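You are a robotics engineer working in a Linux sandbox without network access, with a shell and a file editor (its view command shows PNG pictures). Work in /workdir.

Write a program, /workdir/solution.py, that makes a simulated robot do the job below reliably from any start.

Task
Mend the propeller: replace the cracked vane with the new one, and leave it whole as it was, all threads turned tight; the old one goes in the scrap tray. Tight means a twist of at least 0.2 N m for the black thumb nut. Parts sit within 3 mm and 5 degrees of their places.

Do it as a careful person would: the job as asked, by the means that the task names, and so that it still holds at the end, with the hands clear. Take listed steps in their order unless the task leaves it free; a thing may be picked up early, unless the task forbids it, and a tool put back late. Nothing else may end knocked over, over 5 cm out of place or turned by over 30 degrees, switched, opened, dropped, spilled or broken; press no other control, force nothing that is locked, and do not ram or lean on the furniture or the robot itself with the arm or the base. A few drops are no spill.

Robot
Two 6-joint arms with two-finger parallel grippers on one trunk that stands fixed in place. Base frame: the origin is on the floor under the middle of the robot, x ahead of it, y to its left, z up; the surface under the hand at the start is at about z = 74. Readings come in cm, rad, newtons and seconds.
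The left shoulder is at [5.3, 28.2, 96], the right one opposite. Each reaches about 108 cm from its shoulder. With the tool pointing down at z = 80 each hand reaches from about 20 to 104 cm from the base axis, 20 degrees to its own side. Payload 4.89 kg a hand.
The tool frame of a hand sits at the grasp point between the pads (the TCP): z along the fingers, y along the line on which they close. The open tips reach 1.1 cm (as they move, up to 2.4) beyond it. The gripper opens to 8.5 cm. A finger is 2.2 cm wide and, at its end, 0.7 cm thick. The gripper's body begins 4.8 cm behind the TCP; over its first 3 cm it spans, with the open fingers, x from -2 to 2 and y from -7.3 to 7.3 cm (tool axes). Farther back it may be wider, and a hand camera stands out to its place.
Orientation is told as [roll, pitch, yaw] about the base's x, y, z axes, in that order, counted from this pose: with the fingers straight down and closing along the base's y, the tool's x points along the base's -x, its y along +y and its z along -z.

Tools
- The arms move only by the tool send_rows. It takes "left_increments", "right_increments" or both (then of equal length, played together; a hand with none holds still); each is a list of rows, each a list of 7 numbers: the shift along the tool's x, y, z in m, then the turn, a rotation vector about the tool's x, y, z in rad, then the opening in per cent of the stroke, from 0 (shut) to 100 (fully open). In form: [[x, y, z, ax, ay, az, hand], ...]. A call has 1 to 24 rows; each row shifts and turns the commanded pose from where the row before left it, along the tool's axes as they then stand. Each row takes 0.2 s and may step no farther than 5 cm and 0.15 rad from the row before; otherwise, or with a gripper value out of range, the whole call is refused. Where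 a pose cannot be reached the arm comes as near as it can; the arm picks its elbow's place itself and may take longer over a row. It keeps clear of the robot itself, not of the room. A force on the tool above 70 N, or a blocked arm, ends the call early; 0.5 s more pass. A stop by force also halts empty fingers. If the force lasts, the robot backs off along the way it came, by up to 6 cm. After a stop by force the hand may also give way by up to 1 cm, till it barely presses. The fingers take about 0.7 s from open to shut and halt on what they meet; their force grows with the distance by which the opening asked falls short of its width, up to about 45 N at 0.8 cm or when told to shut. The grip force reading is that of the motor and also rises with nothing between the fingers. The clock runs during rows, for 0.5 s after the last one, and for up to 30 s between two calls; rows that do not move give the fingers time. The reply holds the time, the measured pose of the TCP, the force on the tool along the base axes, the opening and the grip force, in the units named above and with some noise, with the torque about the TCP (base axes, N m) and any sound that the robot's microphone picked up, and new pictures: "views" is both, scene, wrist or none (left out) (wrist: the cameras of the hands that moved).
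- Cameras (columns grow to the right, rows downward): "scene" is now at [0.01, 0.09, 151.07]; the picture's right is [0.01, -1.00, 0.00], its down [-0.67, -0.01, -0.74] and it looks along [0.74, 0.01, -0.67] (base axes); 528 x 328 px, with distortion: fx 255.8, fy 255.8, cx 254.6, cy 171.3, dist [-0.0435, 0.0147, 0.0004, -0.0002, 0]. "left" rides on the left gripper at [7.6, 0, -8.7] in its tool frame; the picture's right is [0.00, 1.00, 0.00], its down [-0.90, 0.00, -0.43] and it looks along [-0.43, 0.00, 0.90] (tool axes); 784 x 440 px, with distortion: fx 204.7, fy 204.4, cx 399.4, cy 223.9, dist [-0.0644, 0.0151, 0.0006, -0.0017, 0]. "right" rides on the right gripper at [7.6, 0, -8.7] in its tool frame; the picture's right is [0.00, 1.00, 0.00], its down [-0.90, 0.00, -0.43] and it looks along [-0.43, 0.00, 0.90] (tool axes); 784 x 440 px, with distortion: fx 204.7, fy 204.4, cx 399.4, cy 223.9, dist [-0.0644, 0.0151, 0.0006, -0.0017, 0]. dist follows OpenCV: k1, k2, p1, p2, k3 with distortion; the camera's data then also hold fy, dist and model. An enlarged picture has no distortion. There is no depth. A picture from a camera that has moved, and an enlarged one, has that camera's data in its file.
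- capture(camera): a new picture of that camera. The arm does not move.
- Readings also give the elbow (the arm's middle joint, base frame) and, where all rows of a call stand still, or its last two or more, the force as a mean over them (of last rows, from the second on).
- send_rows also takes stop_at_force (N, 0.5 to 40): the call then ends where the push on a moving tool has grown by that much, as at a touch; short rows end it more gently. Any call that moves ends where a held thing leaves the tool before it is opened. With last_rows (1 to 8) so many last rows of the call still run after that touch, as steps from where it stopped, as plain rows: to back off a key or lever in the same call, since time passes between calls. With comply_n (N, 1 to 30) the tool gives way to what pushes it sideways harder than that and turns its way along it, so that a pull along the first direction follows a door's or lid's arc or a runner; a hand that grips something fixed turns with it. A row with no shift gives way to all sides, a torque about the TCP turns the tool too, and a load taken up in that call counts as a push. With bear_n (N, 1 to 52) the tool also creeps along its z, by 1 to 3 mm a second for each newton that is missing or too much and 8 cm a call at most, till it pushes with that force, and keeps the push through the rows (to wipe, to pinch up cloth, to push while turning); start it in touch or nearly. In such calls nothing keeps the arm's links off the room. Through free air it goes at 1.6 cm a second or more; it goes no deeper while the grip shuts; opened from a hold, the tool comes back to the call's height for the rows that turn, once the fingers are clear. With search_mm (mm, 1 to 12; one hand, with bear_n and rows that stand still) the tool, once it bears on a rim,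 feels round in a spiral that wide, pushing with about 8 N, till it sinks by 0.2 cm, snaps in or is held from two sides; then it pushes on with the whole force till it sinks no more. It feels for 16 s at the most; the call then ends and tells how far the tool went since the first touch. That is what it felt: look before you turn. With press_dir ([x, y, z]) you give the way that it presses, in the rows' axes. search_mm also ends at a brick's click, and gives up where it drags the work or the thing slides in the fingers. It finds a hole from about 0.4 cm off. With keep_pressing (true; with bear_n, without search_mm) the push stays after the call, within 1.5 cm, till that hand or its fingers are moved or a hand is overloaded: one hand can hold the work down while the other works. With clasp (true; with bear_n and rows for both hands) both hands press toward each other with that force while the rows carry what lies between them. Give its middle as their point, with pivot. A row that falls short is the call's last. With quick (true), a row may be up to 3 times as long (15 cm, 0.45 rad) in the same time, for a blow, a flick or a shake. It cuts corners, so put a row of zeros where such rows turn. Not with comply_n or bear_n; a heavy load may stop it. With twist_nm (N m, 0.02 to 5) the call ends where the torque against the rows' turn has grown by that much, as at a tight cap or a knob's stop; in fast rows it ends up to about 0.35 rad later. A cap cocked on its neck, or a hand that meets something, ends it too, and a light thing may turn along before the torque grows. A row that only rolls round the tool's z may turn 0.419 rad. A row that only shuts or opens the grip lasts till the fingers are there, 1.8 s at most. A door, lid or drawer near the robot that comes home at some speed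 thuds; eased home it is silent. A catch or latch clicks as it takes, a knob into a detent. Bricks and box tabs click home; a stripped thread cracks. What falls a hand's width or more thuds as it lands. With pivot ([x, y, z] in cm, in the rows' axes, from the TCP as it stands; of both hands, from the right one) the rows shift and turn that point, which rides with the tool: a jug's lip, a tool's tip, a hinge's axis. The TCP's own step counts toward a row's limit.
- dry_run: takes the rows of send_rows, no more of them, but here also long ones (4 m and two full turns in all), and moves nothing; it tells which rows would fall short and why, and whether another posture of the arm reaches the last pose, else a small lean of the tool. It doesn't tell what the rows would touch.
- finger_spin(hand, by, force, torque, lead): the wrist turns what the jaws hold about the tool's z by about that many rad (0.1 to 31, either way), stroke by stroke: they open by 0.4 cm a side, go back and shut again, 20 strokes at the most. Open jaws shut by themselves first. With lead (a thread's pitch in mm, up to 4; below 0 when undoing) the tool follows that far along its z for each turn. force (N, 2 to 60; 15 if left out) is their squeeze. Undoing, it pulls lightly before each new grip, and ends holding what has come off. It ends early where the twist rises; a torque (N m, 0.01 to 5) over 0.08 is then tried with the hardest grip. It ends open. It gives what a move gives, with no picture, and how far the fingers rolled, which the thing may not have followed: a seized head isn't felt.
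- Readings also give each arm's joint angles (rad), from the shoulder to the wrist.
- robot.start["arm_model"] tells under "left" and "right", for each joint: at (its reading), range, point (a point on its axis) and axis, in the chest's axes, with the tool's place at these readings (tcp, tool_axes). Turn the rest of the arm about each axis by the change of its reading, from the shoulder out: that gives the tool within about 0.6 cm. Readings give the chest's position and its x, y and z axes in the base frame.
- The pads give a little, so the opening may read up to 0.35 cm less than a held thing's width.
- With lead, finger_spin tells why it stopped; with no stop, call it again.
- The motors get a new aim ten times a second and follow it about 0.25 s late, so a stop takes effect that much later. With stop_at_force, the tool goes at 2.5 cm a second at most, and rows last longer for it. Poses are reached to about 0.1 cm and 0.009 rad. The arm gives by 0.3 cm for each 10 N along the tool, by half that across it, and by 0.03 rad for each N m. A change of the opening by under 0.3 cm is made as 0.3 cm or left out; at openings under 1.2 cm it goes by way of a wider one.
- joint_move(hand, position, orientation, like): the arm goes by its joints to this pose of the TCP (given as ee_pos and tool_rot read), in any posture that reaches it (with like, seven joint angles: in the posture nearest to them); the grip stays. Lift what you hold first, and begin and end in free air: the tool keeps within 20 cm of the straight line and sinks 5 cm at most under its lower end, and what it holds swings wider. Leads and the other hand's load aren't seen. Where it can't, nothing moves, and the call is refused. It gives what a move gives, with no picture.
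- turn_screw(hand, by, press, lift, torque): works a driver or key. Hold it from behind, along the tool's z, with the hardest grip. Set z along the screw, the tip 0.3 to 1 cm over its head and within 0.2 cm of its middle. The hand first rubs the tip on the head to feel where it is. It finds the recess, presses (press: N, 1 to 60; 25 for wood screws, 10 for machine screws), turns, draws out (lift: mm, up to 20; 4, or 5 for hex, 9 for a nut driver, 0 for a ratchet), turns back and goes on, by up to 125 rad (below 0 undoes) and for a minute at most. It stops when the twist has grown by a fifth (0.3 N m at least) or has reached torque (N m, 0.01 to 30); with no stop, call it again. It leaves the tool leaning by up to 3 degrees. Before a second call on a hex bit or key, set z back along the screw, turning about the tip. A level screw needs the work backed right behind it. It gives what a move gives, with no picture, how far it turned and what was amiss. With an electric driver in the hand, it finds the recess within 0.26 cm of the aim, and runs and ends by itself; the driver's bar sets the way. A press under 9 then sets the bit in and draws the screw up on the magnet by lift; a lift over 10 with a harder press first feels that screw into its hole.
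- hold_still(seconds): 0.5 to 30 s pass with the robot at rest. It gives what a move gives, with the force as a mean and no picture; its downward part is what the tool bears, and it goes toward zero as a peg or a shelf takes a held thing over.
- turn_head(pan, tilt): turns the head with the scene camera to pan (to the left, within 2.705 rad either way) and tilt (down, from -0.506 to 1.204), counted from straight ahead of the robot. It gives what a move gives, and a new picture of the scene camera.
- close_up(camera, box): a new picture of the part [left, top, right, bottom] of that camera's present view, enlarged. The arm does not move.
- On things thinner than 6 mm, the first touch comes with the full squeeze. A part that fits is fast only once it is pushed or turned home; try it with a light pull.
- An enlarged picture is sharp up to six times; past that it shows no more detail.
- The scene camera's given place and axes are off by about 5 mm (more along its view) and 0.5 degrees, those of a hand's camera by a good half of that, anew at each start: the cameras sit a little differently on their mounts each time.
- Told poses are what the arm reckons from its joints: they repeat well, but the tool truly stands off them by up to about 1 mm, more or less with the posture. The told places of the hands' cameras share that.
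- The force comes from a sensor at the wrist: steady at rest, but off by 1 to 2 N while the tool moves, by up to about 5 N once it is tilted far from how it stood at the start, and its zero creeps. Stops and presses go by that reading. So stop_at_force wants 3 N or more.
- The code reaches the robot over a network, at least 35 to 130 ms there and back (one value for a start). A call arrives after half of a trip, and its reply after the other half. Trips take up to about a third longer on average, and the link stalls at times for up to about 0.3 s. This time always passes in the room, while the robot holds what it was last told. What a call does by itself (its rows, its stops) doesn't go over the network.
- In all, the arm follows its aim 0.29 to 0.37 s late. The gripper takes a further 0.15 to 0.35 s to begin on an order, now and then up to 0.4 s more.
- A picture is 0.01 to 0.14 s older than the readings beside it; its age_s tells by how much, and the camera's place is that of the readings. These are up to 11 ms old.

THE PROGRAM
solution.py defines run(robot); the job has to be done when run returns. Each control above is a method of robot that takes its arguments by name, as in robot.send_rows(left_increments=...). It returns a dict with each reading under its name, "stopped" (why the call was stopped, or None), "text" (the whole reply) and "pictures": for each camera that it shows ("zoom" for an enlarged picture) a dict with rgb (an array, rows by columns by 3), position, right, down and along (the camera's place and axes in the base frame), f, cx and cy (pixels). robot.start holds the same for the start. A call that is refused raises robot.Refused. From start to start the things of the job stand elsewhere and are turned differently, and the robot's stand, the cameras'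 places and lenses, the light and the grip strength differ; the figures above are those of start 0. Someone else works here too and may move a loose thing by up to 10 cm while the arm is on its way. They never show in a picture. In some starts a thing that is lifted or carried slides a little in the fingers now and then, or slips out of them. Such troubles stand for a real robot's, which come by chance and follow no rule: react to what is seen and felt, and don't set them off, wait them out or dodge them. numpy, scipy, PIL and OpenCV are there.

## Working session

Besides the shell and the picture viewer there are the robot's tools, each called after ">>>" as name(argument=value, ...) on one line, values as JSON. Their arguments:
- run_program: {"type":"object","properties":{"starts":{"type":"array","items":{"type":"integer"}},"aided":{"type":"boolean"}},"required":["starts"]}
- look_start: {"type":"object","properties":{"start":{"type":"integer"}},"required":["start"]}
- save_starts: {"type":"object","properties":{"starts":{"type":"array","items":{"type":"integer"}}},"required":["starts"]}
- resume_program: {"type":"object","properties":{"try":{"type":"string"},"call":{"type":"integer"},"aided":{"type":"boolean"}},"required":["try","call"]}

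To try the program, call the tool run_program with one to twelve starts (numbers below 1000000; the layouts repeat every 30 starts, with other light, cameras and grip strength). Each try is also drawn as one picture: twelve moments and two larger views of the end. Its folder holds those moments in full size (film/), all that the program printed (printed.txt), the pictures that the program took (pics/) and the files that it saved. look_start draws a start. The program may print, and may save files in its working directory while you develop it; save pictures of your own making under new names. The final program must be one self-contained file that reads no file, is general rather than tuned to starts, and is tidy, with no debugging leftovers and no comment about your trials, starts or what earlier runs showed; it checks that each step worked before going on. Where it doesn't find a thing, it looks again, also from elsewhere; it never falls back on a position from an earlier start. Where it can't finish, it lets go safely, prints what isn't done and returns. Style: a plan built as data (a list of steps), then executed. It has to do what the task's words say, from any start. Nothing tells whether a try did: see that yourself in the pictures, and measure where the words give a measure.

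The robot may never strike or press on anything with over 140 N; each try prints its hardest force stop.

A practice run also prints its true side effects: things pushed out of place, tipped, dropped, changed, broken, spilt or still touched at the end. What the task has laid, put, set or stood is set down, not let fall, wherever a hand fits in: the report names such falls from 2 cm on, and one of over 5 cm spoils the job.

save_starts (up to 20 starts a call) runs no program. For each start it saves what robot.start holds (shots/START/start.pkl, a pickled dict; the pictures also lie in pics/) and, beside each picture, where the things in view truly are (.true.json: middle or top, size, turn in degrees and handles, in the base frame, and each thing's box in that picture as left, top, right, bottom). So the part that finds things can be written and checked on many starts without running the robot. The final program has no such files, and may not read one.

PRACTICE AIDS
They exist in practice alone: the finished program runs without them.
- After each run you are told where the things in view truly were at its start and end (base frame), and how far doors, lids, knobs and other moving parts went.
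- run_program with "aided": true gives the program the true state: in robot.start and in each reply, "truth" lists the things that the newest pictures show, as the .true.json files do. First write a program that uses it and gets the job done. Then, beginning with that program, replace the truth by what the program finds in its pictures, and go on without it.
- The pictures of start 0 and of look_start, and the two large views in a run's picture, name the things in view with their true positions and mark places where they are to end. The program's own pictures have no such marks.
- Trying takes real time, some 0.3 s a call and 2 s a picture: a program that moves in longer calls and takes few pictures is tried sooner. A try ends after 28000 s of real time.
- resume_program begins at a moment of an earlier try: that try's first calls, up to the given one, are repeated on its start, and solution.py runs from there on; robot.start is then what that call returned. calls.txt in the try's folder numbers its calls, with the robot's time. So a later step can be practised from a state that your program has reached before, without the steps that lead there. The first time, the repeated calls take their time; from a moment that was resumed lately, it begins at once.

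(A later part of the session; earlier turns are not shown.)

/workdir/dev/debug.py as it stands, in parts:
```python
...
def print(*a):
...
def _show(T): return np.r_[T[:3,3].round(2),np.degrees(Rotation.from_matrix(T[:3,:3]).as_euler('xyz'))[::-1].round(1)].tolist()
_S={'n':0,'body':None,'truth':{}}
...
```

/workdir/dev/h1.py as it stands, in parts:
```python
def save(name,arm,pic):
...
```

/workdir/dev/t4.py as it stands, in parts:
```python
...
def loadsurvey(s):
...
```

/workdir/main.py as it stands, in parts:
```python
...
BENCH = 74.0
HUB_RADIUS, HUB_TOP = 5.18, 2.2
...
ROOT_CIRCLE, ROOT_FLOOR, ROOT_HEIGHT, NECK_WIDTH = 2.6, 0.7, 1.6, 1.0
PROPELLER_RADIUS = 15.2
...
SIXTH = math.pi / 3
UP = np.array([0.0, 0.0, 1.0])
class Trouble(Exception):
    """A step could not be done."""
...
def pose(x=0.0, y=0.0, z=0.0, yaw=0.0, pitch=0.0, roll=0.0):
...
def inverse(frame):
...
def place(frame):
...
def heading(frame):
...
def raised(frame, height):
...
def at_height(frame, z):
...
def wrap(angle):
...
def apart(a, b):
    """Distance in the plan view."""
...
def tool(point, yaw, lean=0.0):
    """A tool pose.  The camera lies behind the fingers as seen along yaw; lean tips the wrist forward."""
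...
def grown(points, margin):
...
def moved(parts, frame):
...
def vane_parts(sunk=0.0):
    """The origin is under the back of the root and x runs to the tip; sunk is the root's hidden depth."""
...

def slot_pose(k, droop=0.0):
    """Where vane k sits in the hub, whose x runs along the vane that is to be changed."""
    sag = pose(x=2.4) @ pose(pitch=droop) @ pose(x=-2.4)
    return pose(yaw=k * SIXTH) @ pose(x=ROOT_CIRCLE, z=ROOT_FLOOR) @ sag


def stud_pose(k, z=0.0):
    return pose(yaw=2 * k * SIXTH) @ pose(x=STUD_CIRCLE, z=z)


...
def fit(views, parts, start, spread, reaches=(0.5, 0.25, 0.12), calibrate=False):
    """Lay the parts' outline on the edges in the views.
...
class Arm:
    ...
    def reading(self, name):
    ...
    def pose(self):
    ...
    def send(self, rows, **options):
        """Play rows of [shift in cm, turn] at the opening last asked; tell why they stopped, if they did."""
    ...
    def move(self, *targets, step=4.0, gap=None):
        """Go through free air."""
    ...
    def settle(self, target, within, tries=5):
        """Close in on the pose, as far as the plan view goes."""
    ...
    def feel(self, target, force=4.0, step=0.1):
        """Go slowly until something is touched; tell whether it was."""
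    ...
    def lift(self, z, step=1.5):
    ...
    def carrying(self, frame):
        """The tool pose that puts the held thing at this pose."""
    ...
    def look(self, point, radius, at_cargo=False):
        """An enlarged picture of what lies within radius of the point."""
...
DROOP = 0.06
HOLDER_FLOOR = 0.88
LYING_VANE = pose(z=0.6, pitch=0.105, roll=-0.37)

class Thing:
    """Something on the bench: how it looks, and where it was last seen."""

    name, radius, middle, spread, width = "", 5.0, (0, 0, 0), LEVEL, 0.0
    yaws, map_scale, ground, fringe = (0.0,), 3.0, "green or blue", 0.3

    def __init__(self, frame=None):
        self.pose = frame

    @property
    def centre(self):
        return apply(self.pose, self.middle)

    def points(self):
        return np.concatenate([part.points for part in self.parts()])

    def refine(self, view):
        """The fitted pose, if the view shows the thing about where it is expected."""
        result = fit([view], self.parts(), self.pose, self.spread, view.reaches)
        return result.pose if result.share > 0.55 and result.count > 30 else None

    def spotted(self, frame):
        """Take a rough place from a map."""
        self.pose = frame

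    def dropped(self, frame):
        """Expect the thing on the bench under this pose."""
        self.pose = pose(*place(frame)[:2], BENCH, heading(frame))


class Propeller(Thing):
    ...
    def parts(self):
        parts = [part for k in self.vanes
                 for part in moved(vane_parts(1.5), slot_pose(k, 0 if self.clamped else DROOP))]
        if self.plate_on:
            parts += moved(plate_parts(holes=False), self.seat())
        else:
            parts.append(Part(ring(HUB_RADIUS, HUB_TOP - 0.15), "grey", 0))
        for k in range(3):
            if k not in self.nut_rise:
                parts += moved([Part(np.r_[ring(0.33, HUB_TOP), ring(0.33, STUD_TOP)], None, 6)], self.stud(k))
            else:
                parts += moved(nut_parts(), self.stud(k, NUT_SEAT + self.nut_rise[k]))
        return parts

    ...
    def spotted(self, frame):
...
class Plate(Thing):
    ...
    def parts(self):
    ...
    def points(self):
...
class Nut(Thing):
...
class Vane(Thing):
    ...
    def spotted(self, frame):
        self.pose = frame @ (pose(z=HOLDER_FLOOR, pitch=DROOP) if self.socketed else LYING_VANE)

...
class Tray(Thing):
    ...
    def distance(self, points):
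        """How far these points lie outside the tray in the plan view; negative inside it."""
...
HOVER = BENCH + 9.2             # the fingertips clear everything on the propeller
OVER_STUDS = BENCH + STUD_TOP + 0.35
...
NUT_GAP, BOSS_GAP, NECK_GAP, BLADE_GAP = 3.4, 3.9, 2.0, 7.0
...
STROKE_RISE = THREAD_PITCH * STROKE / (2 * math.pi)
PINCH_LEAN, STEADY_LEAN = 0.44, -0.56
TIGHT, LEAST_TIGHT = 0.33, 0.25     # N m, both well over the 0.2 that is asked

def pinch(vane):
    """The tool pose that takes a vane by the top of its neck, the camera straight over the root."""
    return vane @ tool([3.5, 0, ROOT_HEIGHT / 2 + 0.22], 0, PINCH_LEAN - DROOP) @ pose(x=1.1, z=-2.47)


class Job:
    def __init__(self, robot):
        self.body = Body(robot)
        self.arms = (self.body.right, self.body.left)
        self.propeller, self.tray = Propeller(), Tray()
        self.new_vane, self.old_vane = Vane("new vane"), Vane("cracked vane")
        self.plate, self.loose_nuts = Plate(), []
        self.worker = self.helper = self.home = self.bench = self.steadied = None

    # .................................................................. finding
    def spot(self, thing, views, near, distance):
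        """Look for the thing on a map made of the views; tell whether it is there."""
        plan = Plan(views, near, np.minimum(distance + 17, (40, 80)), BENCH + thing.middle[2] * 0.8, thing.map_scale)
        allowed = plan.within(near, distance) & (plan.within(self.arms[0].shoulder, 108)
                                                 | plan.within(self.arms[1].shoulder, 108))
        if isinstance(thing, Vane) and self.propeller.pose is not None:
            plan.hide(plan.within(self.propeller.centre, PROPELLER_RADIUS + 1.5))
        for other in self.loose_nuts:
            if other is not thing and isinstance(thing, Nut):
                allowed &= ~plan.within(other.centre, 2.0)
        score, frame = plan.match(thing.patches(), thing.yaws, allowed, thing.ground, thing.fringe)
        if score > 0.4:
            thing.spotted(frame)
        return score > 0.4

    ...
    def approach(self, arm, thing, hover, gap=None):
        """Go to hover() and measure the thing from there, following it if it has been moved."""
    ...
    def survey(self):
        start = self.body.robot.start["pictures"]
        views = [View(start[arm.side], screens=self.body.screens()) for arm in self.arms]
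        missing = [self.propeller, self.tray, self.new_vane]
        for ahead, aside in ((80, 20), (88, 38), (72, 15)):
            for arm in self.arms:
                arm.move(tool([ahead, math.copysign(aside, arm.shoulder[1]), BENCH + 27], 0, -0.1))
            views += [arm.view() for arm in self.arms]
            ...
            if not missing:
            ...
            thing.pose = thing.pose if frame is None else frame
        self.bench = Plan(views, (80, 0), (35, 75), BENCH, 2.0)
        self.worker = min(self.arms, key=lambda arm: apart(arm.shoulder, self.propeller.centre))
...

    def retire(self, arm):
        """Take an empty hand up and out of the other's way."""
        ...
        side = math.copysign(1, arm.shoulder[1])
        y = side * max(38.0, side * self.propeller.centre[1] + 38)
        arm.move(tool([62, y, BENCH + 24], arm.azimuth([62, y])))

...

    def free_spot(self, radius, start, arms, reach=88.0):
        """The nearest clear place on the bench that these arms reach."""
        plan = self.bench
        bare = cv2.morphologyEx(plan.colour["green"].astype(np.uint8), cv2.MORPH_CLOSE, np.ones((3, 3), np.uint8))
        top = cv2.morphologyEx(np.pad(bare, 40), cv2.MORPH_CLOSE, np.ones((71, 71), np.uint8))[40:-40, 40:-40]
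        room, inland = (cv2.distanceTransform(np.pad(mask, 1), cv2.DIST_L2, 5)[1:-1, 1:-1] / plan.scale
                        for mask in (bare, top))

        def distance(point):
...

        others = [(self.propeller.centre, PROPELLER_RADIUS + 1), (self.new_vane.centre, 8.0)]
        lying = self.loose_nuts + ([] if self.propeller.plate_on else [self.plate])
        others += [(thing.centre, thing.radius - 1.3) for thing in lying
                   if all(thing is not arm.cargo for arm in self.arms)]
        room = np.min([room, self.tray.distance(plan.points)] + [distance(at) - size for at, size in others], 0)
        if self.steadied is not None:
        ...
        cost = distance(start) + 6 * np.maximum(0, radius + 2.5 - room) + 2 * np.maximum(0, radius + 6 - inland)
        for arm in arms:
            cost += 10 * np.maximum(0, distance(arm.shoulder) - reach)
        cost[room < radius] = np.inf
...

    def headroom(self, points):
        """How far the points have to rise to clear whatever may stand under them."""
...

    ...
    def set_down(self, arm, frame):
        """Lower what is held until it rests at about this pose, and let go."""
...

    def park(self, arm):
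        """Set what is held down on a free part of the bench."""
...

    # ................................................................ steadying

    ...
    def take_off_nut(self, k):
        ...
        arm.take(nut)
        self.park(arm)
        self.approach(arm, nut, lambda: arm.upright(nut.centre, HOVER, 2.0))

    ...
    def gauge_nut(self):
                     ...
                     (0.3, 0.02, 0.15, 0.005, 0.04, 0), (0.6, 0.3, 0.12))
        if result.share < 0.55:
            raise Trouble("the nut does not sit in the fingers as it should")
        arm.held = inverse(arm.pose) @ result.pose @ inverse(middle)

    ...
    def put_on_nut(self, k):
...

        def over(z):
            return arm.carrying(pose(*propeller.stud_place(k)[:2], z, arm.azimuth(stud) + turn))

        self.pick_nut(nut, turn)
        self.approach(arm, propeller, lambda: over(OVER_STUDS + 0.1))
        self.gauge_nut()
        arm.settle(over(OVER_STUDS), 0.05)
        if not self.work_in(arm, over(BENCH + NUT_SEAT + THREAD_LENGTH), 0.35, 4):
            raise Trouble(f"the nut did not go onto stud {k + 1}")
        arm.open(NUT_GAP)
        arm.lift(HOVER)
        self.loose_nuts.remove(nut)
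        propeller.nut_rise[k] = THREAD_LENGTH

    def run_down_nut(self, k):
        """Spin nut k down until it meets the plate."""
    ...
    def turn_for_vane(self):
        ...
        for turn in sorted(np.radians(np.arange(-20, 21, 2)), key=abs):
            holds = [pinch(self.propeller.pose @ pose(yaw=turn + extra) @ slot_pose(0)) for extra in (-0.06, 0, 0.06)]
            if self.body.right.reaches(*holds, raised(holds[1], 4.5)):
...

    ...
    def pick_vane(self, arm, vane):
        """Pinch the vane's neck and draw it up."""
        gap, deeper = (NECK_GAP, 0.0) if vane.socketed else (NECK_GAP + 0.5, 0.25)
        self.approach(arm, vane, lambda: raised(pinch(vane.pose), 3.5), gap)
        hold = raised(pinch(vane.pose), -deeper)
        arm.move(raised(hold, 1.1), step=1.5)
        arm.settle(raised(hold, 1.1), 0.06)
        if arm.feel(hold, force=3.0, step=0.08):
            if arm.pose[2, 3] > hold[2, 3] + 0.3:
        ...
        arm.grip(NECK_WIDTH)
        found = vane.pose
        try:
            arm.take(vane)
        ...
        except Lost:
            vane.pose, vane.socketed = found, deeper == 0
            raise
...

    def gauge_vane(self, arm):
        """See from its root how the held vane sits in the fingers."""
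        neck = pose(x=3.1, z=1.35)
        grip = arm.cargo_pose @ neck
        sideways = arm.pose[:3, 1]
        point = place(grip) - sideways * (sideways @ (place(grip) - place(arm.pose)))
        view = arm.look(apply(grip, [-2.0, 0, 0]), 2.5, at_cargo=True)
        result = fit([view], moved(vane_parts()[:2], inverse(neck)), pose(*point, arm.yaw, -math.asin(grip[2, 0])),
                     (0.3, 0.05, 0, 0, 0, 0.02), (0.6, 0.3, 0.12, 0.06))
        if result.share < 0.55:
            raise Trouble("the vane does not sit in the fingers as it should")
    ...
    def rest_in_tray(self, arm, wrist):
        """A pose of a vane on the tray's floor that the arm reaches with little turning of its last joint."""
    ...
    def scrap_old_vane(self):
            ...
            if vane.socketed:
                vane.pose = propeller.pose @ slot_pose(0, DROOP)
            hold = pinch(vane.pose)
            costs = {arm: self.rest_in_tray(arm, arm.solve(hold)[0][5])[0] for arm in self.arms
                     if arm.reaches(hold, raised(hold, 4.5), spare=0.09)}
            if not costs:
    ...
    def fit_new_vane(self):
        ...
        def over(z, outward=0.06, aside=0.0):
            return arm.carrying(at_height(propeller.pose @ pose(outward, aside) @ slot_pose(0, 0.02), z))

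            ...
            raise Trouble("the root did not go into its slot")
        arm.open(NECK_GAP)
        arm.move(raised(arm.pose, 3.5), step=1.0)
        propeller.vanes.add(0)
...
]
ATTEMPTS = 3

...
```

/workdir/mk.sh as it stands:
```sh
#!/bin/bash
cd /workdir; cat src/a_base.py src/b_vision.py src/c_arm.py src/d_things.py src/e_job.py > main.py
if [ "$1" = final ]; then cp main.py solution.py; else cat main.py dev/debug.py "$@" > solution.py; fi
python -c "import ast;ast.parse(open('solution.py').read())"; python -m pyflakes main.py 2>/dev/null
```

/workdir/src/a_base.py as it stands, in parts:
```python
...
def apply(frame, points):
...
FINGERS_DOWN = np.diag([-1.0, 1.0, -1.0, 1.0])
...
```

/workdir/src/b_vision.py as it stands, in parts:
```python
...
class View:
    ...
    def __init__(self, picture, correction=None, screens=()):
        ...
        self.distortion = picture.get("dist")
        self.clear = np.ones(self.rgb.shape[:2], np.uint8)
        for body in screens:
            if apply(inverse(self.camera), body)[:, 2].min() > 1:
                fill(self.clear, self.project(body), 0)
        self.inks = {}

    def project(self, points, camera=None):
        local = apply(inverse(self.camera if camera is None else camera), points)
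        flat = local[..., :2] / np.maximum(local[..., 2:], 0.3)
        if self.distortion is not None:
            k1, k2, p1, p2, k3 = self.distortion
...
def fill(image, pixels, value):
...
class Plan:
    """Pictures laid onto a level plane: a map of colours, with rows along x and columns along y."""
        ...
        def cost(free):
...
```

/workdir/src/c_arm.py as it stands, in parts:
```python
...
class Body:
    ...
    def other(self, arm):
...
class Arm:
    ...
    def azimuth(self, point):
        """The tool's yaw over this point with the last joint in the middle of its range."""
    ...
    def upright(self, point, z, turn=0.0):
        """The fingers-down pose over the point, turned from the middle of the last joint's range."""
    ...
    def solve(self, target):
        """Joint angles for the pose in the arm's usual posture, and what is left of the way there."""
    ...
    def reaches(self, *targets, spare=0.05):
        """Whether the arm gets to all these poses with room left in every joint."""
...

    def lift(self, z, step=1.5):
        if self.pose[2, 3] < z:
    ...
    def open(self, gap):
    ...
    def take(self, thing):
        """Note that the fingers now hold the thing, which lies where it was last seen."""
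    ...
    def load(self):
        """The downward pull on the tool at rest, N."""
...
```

```bash
cd /workdir; grep "TRY\|MARK" runs/019_start5/log.txt | sed 's/stopped in row \([0-9]*\).*asked/row \1/' | cut -c1-170; grep "gauge\|new vane" runs/019_start5/log.txt | head -4 | cut -c1-150; python - <<'EOF'
import pickle,numpy as np
from PIL import Image
ims=[pickle.load(open(f'runs/019_start5/{n}.pkl','rb'))['pic']['rgb'] for n in ('full','side','slot')]
W=np.zeros((886,1570,3),np.uint8)
for k,i in enumerate(ims): W[443*(k//2):443*(k//2)+i.shape[0],785*(k%2):785*(k%2)+i.shape[1]]=i[:443]
Image.fromarray(W).save('pics/m.png')
EOF
```

```text
MARK 195
 TRY 0.08 0 [0.06, 0.02, 1.81, -0.0, -0.0, -0.0] -> [0.06, 0.05, 0.89, -0.0, -0.0, -0.0] False [-0.4  0.   0.7]
 TRY 0.08 -0.1 [0.07, -0.13, 1.8, -0.0, -0.0, -0.0] -> [0.04, -0.05, 1.54, -0.0, -0.0, -0.0] True [-0.4 -0.6  0.9]
 TRY 0.08 0.1 [0.09, 0.1, 1.85, -0.1, 0.1, 0.0] -> [0.11, 0.08, 0.94, -0.0, 0.1, -0.1] False [-0.4  0.7  1.2]
 TRY 0.08 -0.2 [0.07, -0.21, 1.8, 0.3, 0.2, 0.1] -> [0.08, -0.18, 1.62, 0.2, 0.2, 0.3] True [-0.5 -2.7  1.5]
 TRY 0.08 0.2 [0.07, 0.21, 1.78, -0.1, 0.1, -0.3] -> [0.08, 0.11, 1.49, -0.1, 0.1, -0.4] True [-0.4  0.4  0.7]
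 TRY 0.2 0 [0.18, 0.03, 1.9, 0.0, 0.3, -0.0] -> [0.18, 0.06, 1.13, -0.2, -0.2, -0.0] True [0.4 0.  1.2]
 TRY 0.2 -0.1 [0.13, -0.01, 1.84, -0.2, 0.3, 0.0] -> [0.11, 0.01, 1.45, 0.1, -0.0, 0.1] True [-0.4 -0.6  1. ]
 TRY 0.2 0.1 [0.11, 0.04, 1.79, 0.2, -0.0, 0.1] -> [0.12, 0.15, 0.84, -0.1, 0.1, -0.1] False [0.1 0.8 1.2]
 TRY 0.2 -0.2 [0.24, -0.26, 1.82, 0.1, 0.0, 0.2] -> [0.26, -0.21, 1.66, -0.1, -0.1, -0.4] True [-0.6 -0.2  1.6]
 TRY 0.2 0.2 [0.2, 0.14, 1.74, 0.4, -0.1, -0.1] -> [0.18, 0.09, 1.56, -0.1, -0.1, -0.1] True [-0.2  1.1  1.4]
 TRY -0.04 0 [-0.07, -0.01, 1.75, 0.2, -0.2, -0.1] -> [-0.04, -0.0, 1.43, 0.2, -0.2, -0.1] True [-0.8 -0.3  0.6]
 TRY -0.04 -0.1 [-0.03, -0.11, 1.8, -0.2, -0.1, -0.1] -> [0.02, -0.08, 1.53, 0.3, -0.1, -0.1] True [-0.4 -1.3  1.6]
 TRY -0.04 0.1 [-0.07, 0.12, 1.88, -0.2, -0.1, -0.1] -> [-0.05, 0.08, 1.42, -0.2, -0.1, -0.1] True [-0.7  0.1  0.6]
 TRY -0.04 -0.2 [-0.09, -0.26, 1.76, 0.1, -0.0, -0.1] -> [-0.09, -0.12, 1.54, 0.1, -0.0, -0.1] True [-0.2 -1.4  1.5]
 TRY -0.04 0.2 [-0.04, 0.23, 1.77, 0.0, -0.0, -0.0] -> [-0.03, 0.18, 1.57, 0.0, -0.0, -0.0] True [-0.7  0.6  1.8]
    #179 t418 fit refine:new vane [80.21, -45.48, 74.92, 0.3, 0.0, 0.0] sh 1.00 n 70 | vane [86.3, -45.5, 75.4] 0.0 t5
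    #186 t430 fit gauge_vane: [83.25, -45.38, 78.39, 0.7, 1.2, 0.0] sh 0.81 n 42 | vane [86.3, -45.4, 77.5] 1.0 t5
    #191 t439 fit gauge_vane: [79.93, -12.09, 80.53, -179.0, 0.1, 0.0] sh 0.83 n 42 | vane [76.8, -12.1, 79.7] -179.0 t4
    #199 t444 fit gauge_vane: [79.73, -12.16, 78.18, -178.6, -0.0, -0.0] sh 0.81 n 42 | eller hub [85.5, -12.1, 76.3] -119.0 t0
```

View /workdir/pics/m.png

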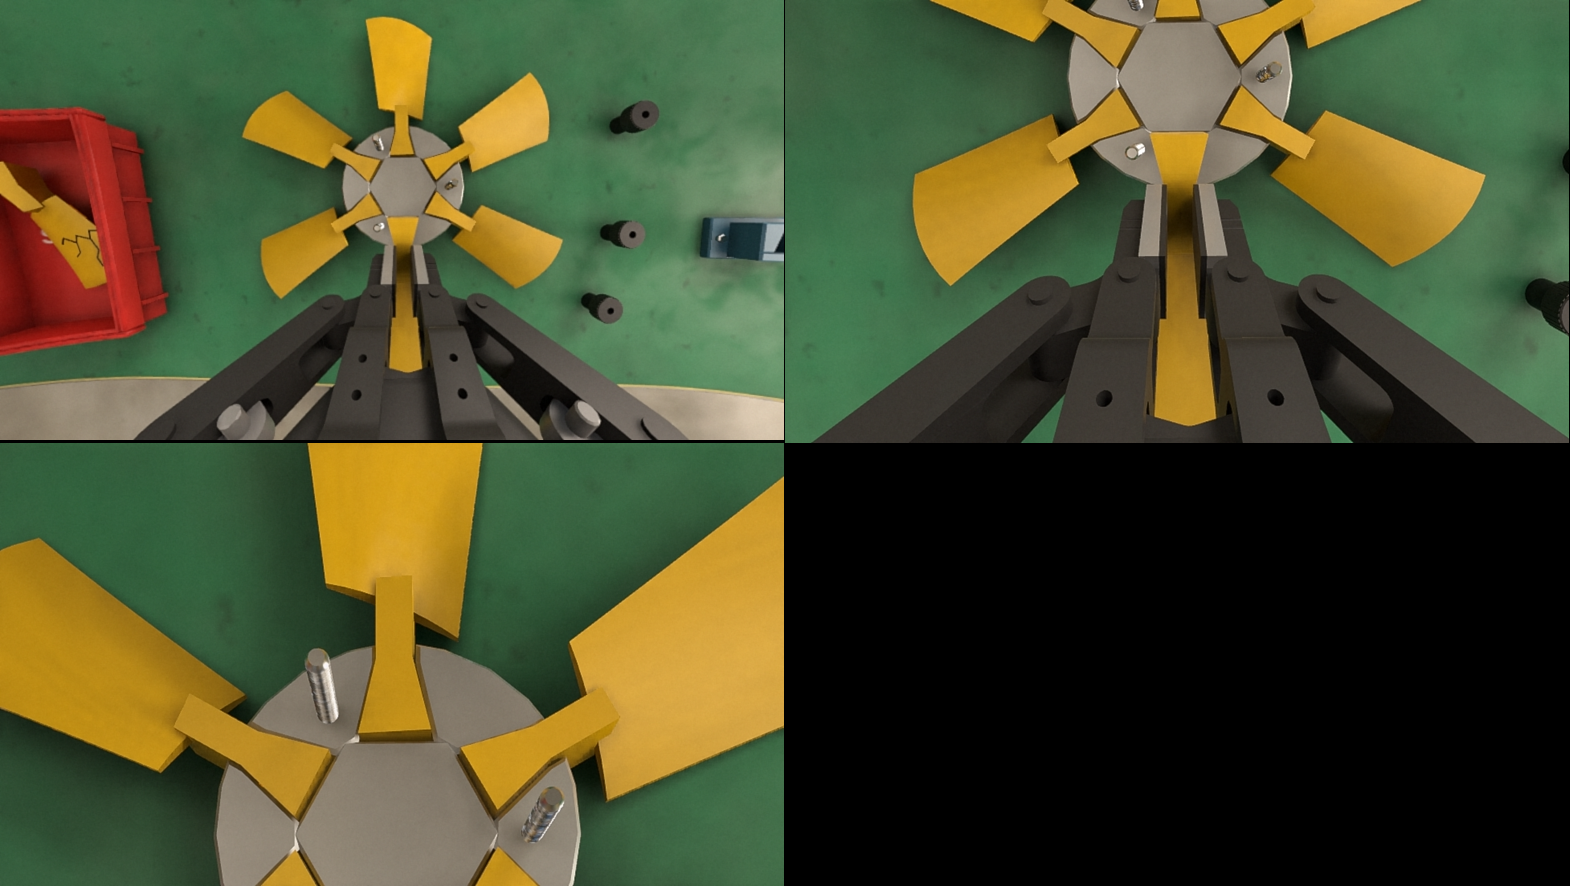

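```bash
cd /workdir; python - <<'EOF'
import pickle,numpy as np
exec(open('src/a_base.py').read())
for n in ('full','slot'):
    d=pickle.load(open(f'runs/019_start5/{n}.pkl','rb'))
    print([ {k:t[k] for k in ('centre','yaw','tilt','foot_top_z')} for t in d['truth'] if 'vane' in t['name']][:7])
    T=d['hand']@d['held']; print(apply(T,[6.2,0,0.8]).round(2),np.degrees(Rotation.from_matrix(T[:3,:3]).as_euler('xyz')).round(1),d['gap'], np.degrees(Rotation.from_matrix(d['hand'][:3,:3]@FINGERS_DOWN[:3,:3]).as_euler('xyz')).round(1))
EOF
```

```text
[{'centre': [81.2, -19.8, 75.3], 'yaw': -119.0, 'tilt': 4, 'foot_top_z': [73.6, 77.1]}, {'centre': [90.0, -19.6, 75.3], 'yaw': -59.0, 'tilt': 5, 'foot_top_z': [73.5, 77.1]}, {'centre': [94.3, -11.9, 75.3], 'yaw': 1.0, 'tilt': 5, 'foot_top_z': [73.5, 77.1]}, {'centre': [89.8, -4.3, 75.3], 'yaw': 61.0, 'tilt': 4, 'foot_top_z': [73.6, 77.1]}, {'centre': [81.0, -4.5, 75.3], 'yaw': 121.0, 'tilt': 5, 'foot_top_z': [73.6, 77.1]}, {'centre': [76.8, -12.1, 79.7], 'yaw': -179.0, 'tilt': 4, 'foot_top_z': [78.0, 81.4]}, {'centre': [81.8, 20.7, 75.1], 'yaw': -149.0, 'tilt': 23, 'foot_top_z': [72.1, 78.1]}]
[ 76.84 -12.14  79.97] [ 0.00e+00  1.00e-01 -1.79e+02] 1.01 [  -1.2   22.1 -179.9]
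[{'centre': [81.2, -19.8, 75.3], 'yaw': -119.0, 'tilt': 4, 'foot_top_z': [73.6, 77.1]}, {'centre': [90.0, -19.6, 75.3], 'yaw': -59.0, 'tilt': 5, 'foot_top_z': [73.5, 77.1]}, {'centre': [94.3, -11.9, 75.3], 'yaw': 1.0, 'tilt': 5, 'foot_top_z': [73.5, 77.1]}, {'centre': [89.8, -4.3, 75.3], 'yaw': 61.0, 'tilt': 4, 'foot_top_z': [73.6, 77.1]}, {'centre': [81.0, -4.5, 75.3], 'yaw': 121.0, 'tilt': 5, 'foot_top_z': [73.6, 77.1]}, {'centre': [72.7, -12.3, 79.9], 'yaw': -179.0, 'tilt': 4, 'foot_top_z': [78.3, 81.6]}, {'centre': [81.8, 20.7, 75.1], 'yaw': -149.0, 'tilt': 23, 'foot_top_z': [72.1, 78.1]}]
[ 72.71 -12.3   80.2 ] [-1.000e-01 -4.000e-01 -1.785e+02] 1.01 [  -1.3   21.6 -179.5]
```

```bash
cd /workdir; cat > dev/ed.py <<'EOF'
def edit(p,*pairs):
    s=open('/workdir/src/'+p).read()
    for a,b in pairs:
        assert a in s,(p,a)
        s=s.replace(a,b)
    open('/workdir/src/'+p,'w').write(s)
def between(p,a,b,new):
    s=open('/workdir/src/'+p).read(); i=s.index(a); j=s.index(b,i)
    open('/workdir/src/'+p,'w').write(s[:i]+new+s[j:])
EOF
python - <<'EOF'
exec(open('dev/ed.py').read())
between('a_base.py','def slot_pose(','def stud_pose(','''SAGGING = pose(x=2.4, z=0.78) @ pose(pitch=0.058, roll=-0.055) @ pose(x=-2.4, z=-0.75)
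LYING = pose(z=0.6, pitch=0.105, roll=-0.37)


def slot_pose(k, loose=False):
    """Where vane k sits in the hub, whose x runs along the vane that is to be changed; a loose vane sags."""
    return pose(yaw=k * SIXTH) @ pose(x=ROOT_CIRCLE, z=ROOT_FLOOR) @ (SAGGING if loose else np.eye(4))


''')
between('d_things.py','DROOP =','\n\nclass Thing','HOLDER_FLOOR = 0.76\n')
edit('d_things.py',("slot_pose(k, 0 if self.clamped else DROOP)","slot_pose(k, not self.clamped)"),
("(pose(z=HOLDER_FLOOR, pitch=DROOP) if self.socketed else LYING_VANE)","(pose(z=HOLDER_FLOOR) @ SAGGING if self.socketed else LYING)"))
edit('e_job.py',("slot_pose(0, DROOP)","slot_pose(0, loose=True)"),("PINCH_LEAN - DROOP","PINCH_LEAN"),("PINCH_LEAN, STEADY_LEAN = 0.44,","PINCH_LEAN, STEADY_LEAN = 0.40,"),("slot_pose(0, 0.02)","slot_pose(0)"))
between('e_job.py','        neck = pose(x=3.1','        if result.share < 0.55:\n            raise Trouble("the vane does not','''        neck = pose(x=3.1, z=1.35)
        grip = arm.held @ neck
        square = pose(pitch=-math.atan2(grip[2, 0], -grip[0, 0])) 
        square = pose(grip[0, 3], 0, grip[2, 3], pitch=math.atan2(-grip[2, 0], grip[0, 0]))
        view = arm.look(apply(arm.cargo_pose, [1, 0, ROOT_HEIGHT]), 2.5, at_cargo=True)
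        result = fit([view], moved(vane_parts()[:2], inverse(neck)), arm.pose @ square,
                     (0.3, 0.05, 0, 0, 0, 0.02), (0.6, 0.3, 0.12, 0.06))
''')
edit('e_job.py',("        square = pose(pitch=-math.atan2(grip[2, 0], -grip[0, 0])) \n",""))
EOF
cat > dev/h2.py <<'EOF'

def hook(job):
    self=job
    arm, propeller, vane = self.body.right, self.propeller, self.new_vane
    vane.spotted(pose(*place(vane.pose)[:2],BENCH,heading(vane.pose)))
    self.retire(self.body.left); arm.lift(HOVER + 2); arm.move(raised(pinch(vane.pose), 8))
    self.pick_vane(arm, vane)
    def over(z, outward=0.06, aside=0.0):
        return arm.carrying(at_height(propeller.pose @ pose(outward, aside) @ slot_pose(0), z))
    self.approach(arm, propeller, lambda: over(OVER_STUDS + 0.4))
    self.gauge_vane(arm)
    rel=lambda:_show(inverse(propeller.pose@slot_pose(0))@arm.cargo_pose)[:3]
    def tr():
        arm.view(); t=min([t for t in _S['truth'] if t['name']=='vane'],key=lambda t:apart(t['centre'],apply(arm.cargo_pose,[6.2,0,.8]))); return t['centre'],t['yaw'],t['tilt'],t['foot_top_z'],apply(arm.cargo_pose,[6.2,0,.8]).round(2).tolist()
    print(' TRUE',tr())
    for outward, aside in [(0.06,0),(0.06,0.05),(0.06,-0.05),(0.0,0),(0.12,0),(0.08,0.15),(0.08,-0.15),(0.22,0),(0.2,0.15),(-0.08,0),(0.08,0.25),(0.08,-0.25)]:
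        self.approach(arm, propeller, lambda: over(BENCH + HUB_TOP + 0.6))
        self.gauge_vane(arm)
        arm.settle(over(BENCH + HUB_TOP + 0.3, outward, aside), 0.04, tries=4)
        a=rel()
        st=arm.feel(over(BENCH + ROOT_FLOOR - 0.05, outward, aside), force=3.0, step=0.08)
        print(' TRY',outward,aside,a,'->',rel(),st,arm.reading('ft_force'))
        for amp in (0.12,0.25):
            if rel()[2]<0.3: break
            down=arm.pose[:3,:3].T@-UP
            ys=amp*np.sin(np.arange(17)*np.pi/4)
            arm.send([[0,d,0,0,0,0] for d in np.diff(ys)],bear_n=4,press_dir=down.tolist())
            print('   TRY wiggle',amp,rel(),arm.reading('ft_force'))
        print('   TRY true',tr())
        arm.move(raised(arm.pose,2.2-rel()[2]),step=0.3)
EOF
./mk.sh dev/x_resume.py dev/h2.py; python - <<'EOF'
exec(open('/workdir/main.py').read())
H=pinch(np.eye(4)); g=inverse(H)@pose(x=3.1,z=1.35); sq=pose(g[0,3],0,g[2,3],pitch=math.atan2(-g[2,0],g[0,0])); print(abs(sq-g).max())
EOF
```

```text
1.1102230246251565e-16
```

>>> resume_program(try="018_start5", call=174, aided=true)

```text
start 5: the program ran to its end; ended at 613 s after 129 calls; force stops 0; side effects: rp vane5 is still touched; picture: runs/020_start5/film.png
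truly, at the start (base frame, cm): propeller hub middle [85.5, -12.2, 76.3], turned -119.0 degrees; vane middle [81.1, -19.9, 75.5], turned -119.0 degrees; vane middle [89.9, -19.8, 75.5], turned -60.0 degrees; vane middle [94.3, -12.1, 75.5], turned 1.0 degrees; vane middle [89.8, -4.6, 75.5], turned 61.0 degrees; vane middle [81.0, -4.6, 75.5], turned 121.0 degrees; vane middle [86.3, -45.5, 75.4], turned 0.0 degrees; clamp plate middle [85.4, -12.2, 77.2], turned -119.0 degrees; black thumb nut middle [85.5, -16.0, 78.0], turned -119.0 degrees; black thumb nut middle [88.7, -10.3, 78.0], turned -119.0 degrees; black thumb nut middle [82.2, -10.4, 78.0], turned -119.0 degrees; cracked vane middle [76.7, -12.3, 75.5], turned -179.0 degrees; scrap tray top [81.3, 20.4, 74.4], turned -83.0 degrees; scrap tray middle [81.3, 20.4, 75.7], turned -83.0 degrees
truly, at the end (base frame, cm): propeller hub middle [85.1, -11.9, 76.3], turned -120.0 degrees; vane middle [80.6, -19.5, 75.3], turned -120.0 degrees; vane middle [89.4, -19.5, 75.3], turned -60.0 degrees; vane middle [93.9, -11.9, 75.3], turned 0.0 degrees; vane middle [89.5, -4.3, 75.3], turned 60.0 degrees; vane middle [80.7, -4.2, 75.3], turned 120.0 degrees; vane middle [76.3, -12.0, 77.5], turned -179.0 degrees; clamp plate middle [92.0, -59.9, 75.0], turned -151.0 degrees; black thumb nut middle [81.5, -32.5, 75.1], turned 37.0 degrees; black thumb nut middle [92.0, -33.1, 75.1], turned 33.0 degrees; black thumb nut middle [74.6, -31.0, 75.1], turned 33.0 degrees; cracked vane middle [81.8, 20.7, 75.1], turned -149.0 degrees; scrap tray top [81.3, 20.4, 74.4], turned -83.0 degrees; scrap tray middle [81.3, 20.4, 75.7], turned -83.0 degrees; propeller leaflet middle [117.2, -19.4, 87.3], turned -80.0 degrees
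```

```bash
cd /workdir; grep "TRY\|TRUE" runs/020_start5/log.txt | cut -c1-170; grep "gauge\|new vane\|propel" runs/020_start5/log.txt | head -5 | cut -c1-150
```

```text
 TRUE ([76.9, -12.1, 80.0], -179.0, 1, [78.6, 81.3], [76.87, -12.1, 79.99])
 TRY 0.06 0 [0.04, 0.01, 1.81] -> [0.03, 0.0, 0.05] False [-0.4 -0.2  2.1]
   TRY true ([76.7, -12.2, 75.5], -179.0, 1, [74.2, 76.8], [76.65, -12.16, 75.51])
 TRY 0.06 0.05 [0.07, 0.04, 1.77] -> [0.07, 0.04, 0.1] False [-0.5  0.   0.8]
   TRY true ([76.7, -12.2, 75.5], -179.0, 1, [74.2, 76.9], [76.61, -12.23, 75.56])
 TRY 0.06 -0.05 [0.05, -0.07, 1.86] -> [-0.01, -0.02, 0.09] False [-0.4 -0.3  3. ]
   TRY true ([76.7, -12.1, 75.5], -179.0, 0, [74.2, 76.8], [76.72, -12.09, 75.57])
 TRY 0.0 0 [0.01, -0.0, 1.79] -> [0.02, 0.03, 0.1] False [-0.5 -0.4  0.8]
   TRY true ([76.7, -12.1, 75.6], -179.0, 1, [74.2, 76.9], [76.68, -12.17, 75.6])
 TRY 0.12 0 [0.13, -0.02, 1.84] -> [0.12, 0.01, 0.07] False [-0.3  0.1  1.5]
   TRY true ([76.6, -12.2, 75.5], -179.0, 0, [74.2, 76.9], [76.55, -12.17, 75.56])
 TRY 0.08 0.15 [0.09, 0.24, 1.88] -> [0.09, 0.1, 1.5] True [-0.1  1.2  1.5]
   TRY wiggle 0.12 [0.1, 0.13, 0.98] [0. 0. 1.]
   TRY wiggle 0.25 [0.16, 0.12, 0.07] [-0.2  0.3  2.2]
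   TRY true ([76.6, -12.3, 75.5], -179.0, 0, [74.2, 76.8], [76.57, -12.31, 75.56])
 TRY 0.08 -0.15 [0.05, -0.11, 1.83] -> [0.07, -0.09, 1.45] True [ 0.  -1.1  1.3]
   TRY wiggle 0.12 [0.03, -0.15, 0.59] [-0.1 -0.5  1.2]
   TRY wiggle 0.25 [0.1, -0.17, 0.07] [-0.4  0.7  3.5]
   TRY true ([76.5, -12.1, 75.5], -179.0, 1, [74.2, 76.8], [76.48, -12.11, 75.55])
 TRY 0.22 0 [0.19, -0.01, 1.79] -> [0.18, -0.02, 0.07] False [-0.1  0.2  1.2]
   TRY true ([76.3, -12.1, 75.5], -179.0, 0, [74.2, 76.8], [76.33, -12.1, 75.56])
 TRY 0.2 0.15 [0.21, 0.15, 1.73] -> [0.16, 0.04, 1.46] True [-0.2  0.2  2. ]
   TRY wiggle 0.12 [0.2, 0.14, 0.87] [-0.4 -1.1  0.8]
   TRY wiggle 0.25 [0.22, 0.03, 0.05] [-0.4  0.4  2.5]
   TRY true ([76.3, -12.2, 75.5], -179.0, 0, [74.2, 76.8], [76.28, -12.18, 75.55])
 TRY -0.08 0 [-0.17, 0.04, 1.87] -> [-0.12, 0.04, 1.54] True [-0.8  0.1  1.3]
   TRY wiggle 0.12 [-0.1, 0.02, 1.28] [-2.4  0.1  0.3]
   TRY wiggle 0.25 [-0.13, -0.03, 0.33] [-0.2 -0.2  0.8]
   TRY true ([76.5, -12.2, 75.8], -179.0, 0, [74.5, 77.1], [76.47, -12.19, 75.84])
 TRY 0.08 0.25 [0.13, 0.2, 1.79] -> [0.09, 0.13, 1.53] True [-0.5  0.6  1.5]
   TRY wiggle 0.12 [0.12, 0.12, 1.32] [-0.5  2.   1.5]
   TRY wiggle 0.25 [0.12, 0.15, 0.43] [-1.2  0.9  1.1]
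   TRY true ([76.4, -12.3, 75.9], -179.0, 0, [74.5, 77.2], [76.35, -12.27, 75.92])
 TRY 0.08 -0.25 [0.03, -0.26, 1.78] -> [0.02, -0.22, 1.58] True [-0.3 -1.   1.5]
   TRY wiggle 0.12 [0.05, -0.25, 1.43] [-0.3 -1.3  3.2]
   TRY wiggle 0.25 [0.09, -0.33, 0.62] [-0.1  1.3  0.6]
   TRY true ([76.3, -11.9, 76.0], -179.0, 1, [74.6, 77.4], [76.25, -11.91, 76.08])
    #179 t418 fit refine:new vane [80.16, -45.53, 74.93, 0.3, 0.0, 0.0] sh 1.00 n 71 | vane [86.3, -45.5, 75.4] 0.0 t5
    #186 t430 fit gauge_vane: [83.3, -45.44, 78.26, 0.2, 3.3, -2.7] sh 0.83 n 41 | vane [86.3, -45.5, 77.5] 0.0 t5
    #190 t439 fit refine:propeller [85.51, -11.99, 74.0, -178.9, 0.0, 0.0] sh 0.99 n 593 | eller hub [85.5, -12.1, 76.3] -119.0 t0
    #191 t439 fit gauge_vane: [79.97, -12.05, 80.56, -178.9, 0.3, 0.1] sh 0.85 n 40 | vane [76.9, -12.1, 80.0] -179.0 t1
    #194 t441 fit refine:propeller [85.49, -11.98, 74.0, -178.9, 0.0, 0.0] sh 0.99 n 586 | eller hub [85.5, -12.1, 76.3] -119.0 t0
```

```bash
cd /workdir; python - <<'EOF'
exec(open('dev/ed.py').read())
edit('b_vision.py',('''        self.clear = np.ones(self.rgb.shape[:2], np.uint8)
        for body in screens:
            if apply(inverse(self.camera), body)[:, 2].min() > 1:
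                fill(self.clear, self.project(body), 0)
        self.inks = {}
''','''        self.clear = np.ones(self.rgb.shape[:2], np.uint8)
        self.inks = {}
        self.screen(screens)

    def screen(self, bodies):
        """Leave out the parts of the picture that these convex bodies cover."""
        for body in bodies:
            if apply(inverse(self.camera), body)[:, 2].min() > 1:
                fill(self.clear, self.project(body), 0)
'''))
edit('e_job.py',('''        plan = Plan(views, near, np.minimum''','''        if thing is not self.propeller and thing.pose is not None:
            for view in views:
                view.screen([grown(apply(self.propeller.pose, part.points), 0.5) for part in self.propeller.parts()])
        plan = Plan(views, near, np.minimum'''),
("        if isinstance(thing, Vane) and self.propeller.pose is not None:","        if thing is self.new_vane and thing.socketed and self.propeller.pose is not None:"),
('''        y = side * max(38.0, side * self.propeller.centre[1] + 38)
        arm.move(tool([62, y, BENCH + 24], arm.azimuth([62, y])))''','''        arm.move(arm.upright([56, side * max(52.0, side * self.propeller.centre[1] + 38)], BENCH + 24))'''),
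('''    def free_spot(self, radius, start, arms, reach=88.0):
        """The nearest clear place on the bench that these arms reach."""
        plan = self.bench
        bare = cv2.morphologyEx(plan.colour["green"].astype(np.uint8), cv2.MORPH_CLOSE, np.ones((3, 3), np.uint8))
        top = cv2.morphologyEx(np.pad(bare, 40), cv2.MORPH_CLOSE, np.ones((71, 71), np.uint8))[40:-40, 40:-40]
''','''    def free_spots(self, arm, radius, start):
        """Clear places on the bench for what the arm holds, the best first."""
        plan, now = self.bench, bench_map([arm.view()])
        top = np.pad(plan.colour["green"].astype(np.uint8), 40)
        top = cv2.morphologyEx(top, cv2.MORPH_CLOSE, np.ones((71, 71), np.uint8))[40:-40, 40:-40]
        bare = (plan.colour["green"] & (now.colour["green"] | ~now.seen)).astype(np.uint8)
        bare = cv2.morphologyEx(bare, cv2.MORPH_CLOSE, np.ones((3, 3), np.uint8))
'''),
('''        others += [(thing.centre, thing.radius - 1.3) for thing in lying
                   if all(thing is not arm.cargo for arm in self.arms)]
''','''        others += [(thing.centre, thing.radius - 1.3) for thing in lying if thing is not arm.cargo]
'''),
("others = [(self.propeller.centre, PROPELLER_RADIUS + 1), (self.new_vane.centre, 8.0)]","others = [(self.propeller.centre, PROPELLER_RADIUS + 1)]"),
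("        self.bench = Plan(views, (80, 0), (35, 75), BENCH, 2.0)","        self.bench = bench_map(views)"),
('''class Job:
''','''def bench_map(views):
    return Plan(views, (80, 0), (35, 75), BENCH, 2.0)


class Job:
'''),
("ATTEMPTS = 3","ATTEMPTS = 5"),
('''        gap, deeper = (NECK_GAP, 0.0) if vane.socketed else (NECK_GAP + 0.5, 0.25)
        self.approach(arm, vane, lambda: raised(pinch(vane.pose), 3.5), gap)
        hold = raised(pinch(vane.pose), -deeper)
        arm.move(raised(hold, 1.1), step=1.5)
        arm.settle(raised(hold, 1.1), 0.06)
''','''        self.approach(arm, vane, lambda: pinch(vane.pose, 3.5), NECK_GAP)
        hold = pinch(vane.pose)
        arm.move(pinch(vane.pose, 1.1), step=1.5)
        arm.settle(pinch(vane.pose, 1.1), 0.06)
'''),
("        found = vane.pose\n","        found = vane.pose, vane.socketed\n"),
("vane.pose, vane.socketed = found, deeper == 0","vane.pose, vane.socketed = found"),
('''def pinch(vane):
    """The tool pose that takes a vane by the top of its neck, the camera straight over the root."""
    return vane @ tool([3.5, 0, ROOT_HEIGHT / 2 + 0.22], 0''','''def pinch(vane, above=0.0):
    """The tool pose that takes a vane by the top of its neck, the camera straight over the root."""
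    return vane @ tool([3.5, 0, ROOT_HEIGHT / 2 + 0.22 + above], 0'''),
("            self.park(arm)\n        raise Trouble(\"the cracked","            self.park(arm, self.body.other(arm))\n        raise Trouble(\"the cracked"),
("""            hold = pinch(vane.pose)
            costs = {arm: self.rest_in_tray(arm, arm.solve(hold)[0][5])[0] for arm in self.arms
                     if arm.reaches(hold, raised(hold, 4.5), spare=0.09)}""","""            costs = {arm: self.rest_in_tray(arm, arm.solve(pinch(vane.pose))[0][5])[0] for arm in self.arms
                     if arm.reaches(pinch(vane.pose), pinch(vane.pose, 4.5), spare=0.09)}"""),
)
between('e_job.py','        for arm in arms:\n            cost +=','    def headroom','''        cost[(room < radius) | (distance(arm.shoulder) > 98)] = np.inf
        while np.isfinite(cost.min()):
            spot = plan.points[np.unravel_index(cost.argmin(), cost.shape)].copy()
            cost[distance(spot) < 2] = np.inf
            yield spot

''')
between('e_job.py','    def park(self','    # ................................................................ steadying','''    def park(self, arm, taker=None):
        """Set what is held down on a free part of the bench, where the taker can pick it up again."""
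        thing, taker = arm.cargo, taker or arm
        is_vane = isinstance(thing, Vane)
        for spot in self.free_spots(arm, 7.0 if is_vane else thing.radius - 0.5, place(arm.pose)):
            if is_vane:
                yaws = sorted(np.radians(np.arange(0, 360, 20)), key=lambda yaw: abs(wrap(yaw - arm.yaw)))
                options = [(pose(*spot, yaw) @ pose(x=-6.2, z=0.35), pinch(pose(*spot, yaw) @ pose(x=-6.2) @ LYING))
                           for yaw in yaws]
            else:
                swing = arm.azimuth(spot) - arm.azimuth(place(arm.pose))
                options = [(pose(*spot, heading(arm.cargo_pose) + swing), arm.upright(spot, HOVER + 8))]
            for frame, hold in options:
                if arm.reaches(raised(arm.carrying(frame), 5)) and taker.reaches(raised(hold, 9), spare=0.3):
                    return self.set_down(arm, frame)
        raise Trouble("there is no free place on the bench")

''')
between('e_job.py','        def over(z, outward','        arm.open(NECK_GAP)\n        arm.move(raised(arm.pose, 3.5)','''        def over(z):
            return arm.carrying(at_height(propeller.pose @ slot_pose(0) @ pose(x=0.09), z))

        self.approach(arm, propeller, lambda: over(OVER_STUDS + 0.4))
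        self.gauge_vane(arm)
        for _ in range(3):
            self.approach(arm, propeller, lambda: over(BENCH + HUB_TOP + 0.6))
            self.gauge_vane(arm)
            arm.settle(over(BENCH + HUB_TOP + 0.3), 0.04)
            arm.feel(over(BENCH + ROOT_FLOOR - 0.05), force=3.0, step=0.08)
            if arm.wiggle_down(over(BENCH + ROOT_FLOOR + 0.25)[2, 3]):
                break
        else:
            raise Trouble("the root did not go into its slot")
''')
edit('c_arm.py',('''    def lift(self''','''    def wiggle_down(self, z):
        """Bear down lightly and sway from side to side until the tool is below z; tell whether it is."""
        for sway in (0.12, 0.22, 0.22, 0.12):
            if self.pose[2, 3] > z:
                steps = np.diff(sway * np.sin(np.linspace(0, 4 * math.pi, 17)))
                self.send([[0, step, 0, 0, 0, 0] for step in steps], bear_n=4, press_dir=list(-self.pose[2, :3]))
        return self.pose[2, 3] <= z

    def lift(self'''),("press_dir=list(-self.pose[2, :3])","press_dir=(-self.pose[2, :3]).tolist()"))
EOF
./mk.sh; grep -n "free_spot\b\|free_spot(" main.py
cat > dev/t7.py <<'EOF'
exec(open('dev/t4.py').read().split("if __name__")[0])
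J,v0,v1,d=loadsurvey(6)
for th in (J.propeller,J.tray,J.new_vane): J.spot(th,v0+v1,(85,0),65)
J.bench=bench_map(v0+v1); arm=J.body.right; arm.view=lambda:v1[0]
J.set_down=lambda arm,frame: print(frame[:3,3].round(1),math.degrees(heading(frame)))
for th,taker in ((Nut(raised(arm.pose,-3.8)@FINGERS_DOWN),None),(J.old_vane,J.body.left),(J.new_vane,None)):
    if isinstance(th,Vane): th.pose=arm.pose@inverse(pinch(np.eye(4)))
    arm.take(th); t=time.time(); J.park(arm,taker); print(time.time()-t)
EOF
python dev/t7.py
```

```text
[ 69.  -36.5  74. ] 1.214923488558195
0.0256960391998291
[ 65.4 -42.9  74.4] 59.99999999999999
0.3936586380004883
[ 63.3 -39.5  74.4] 0.0
0.021908998489379883
```

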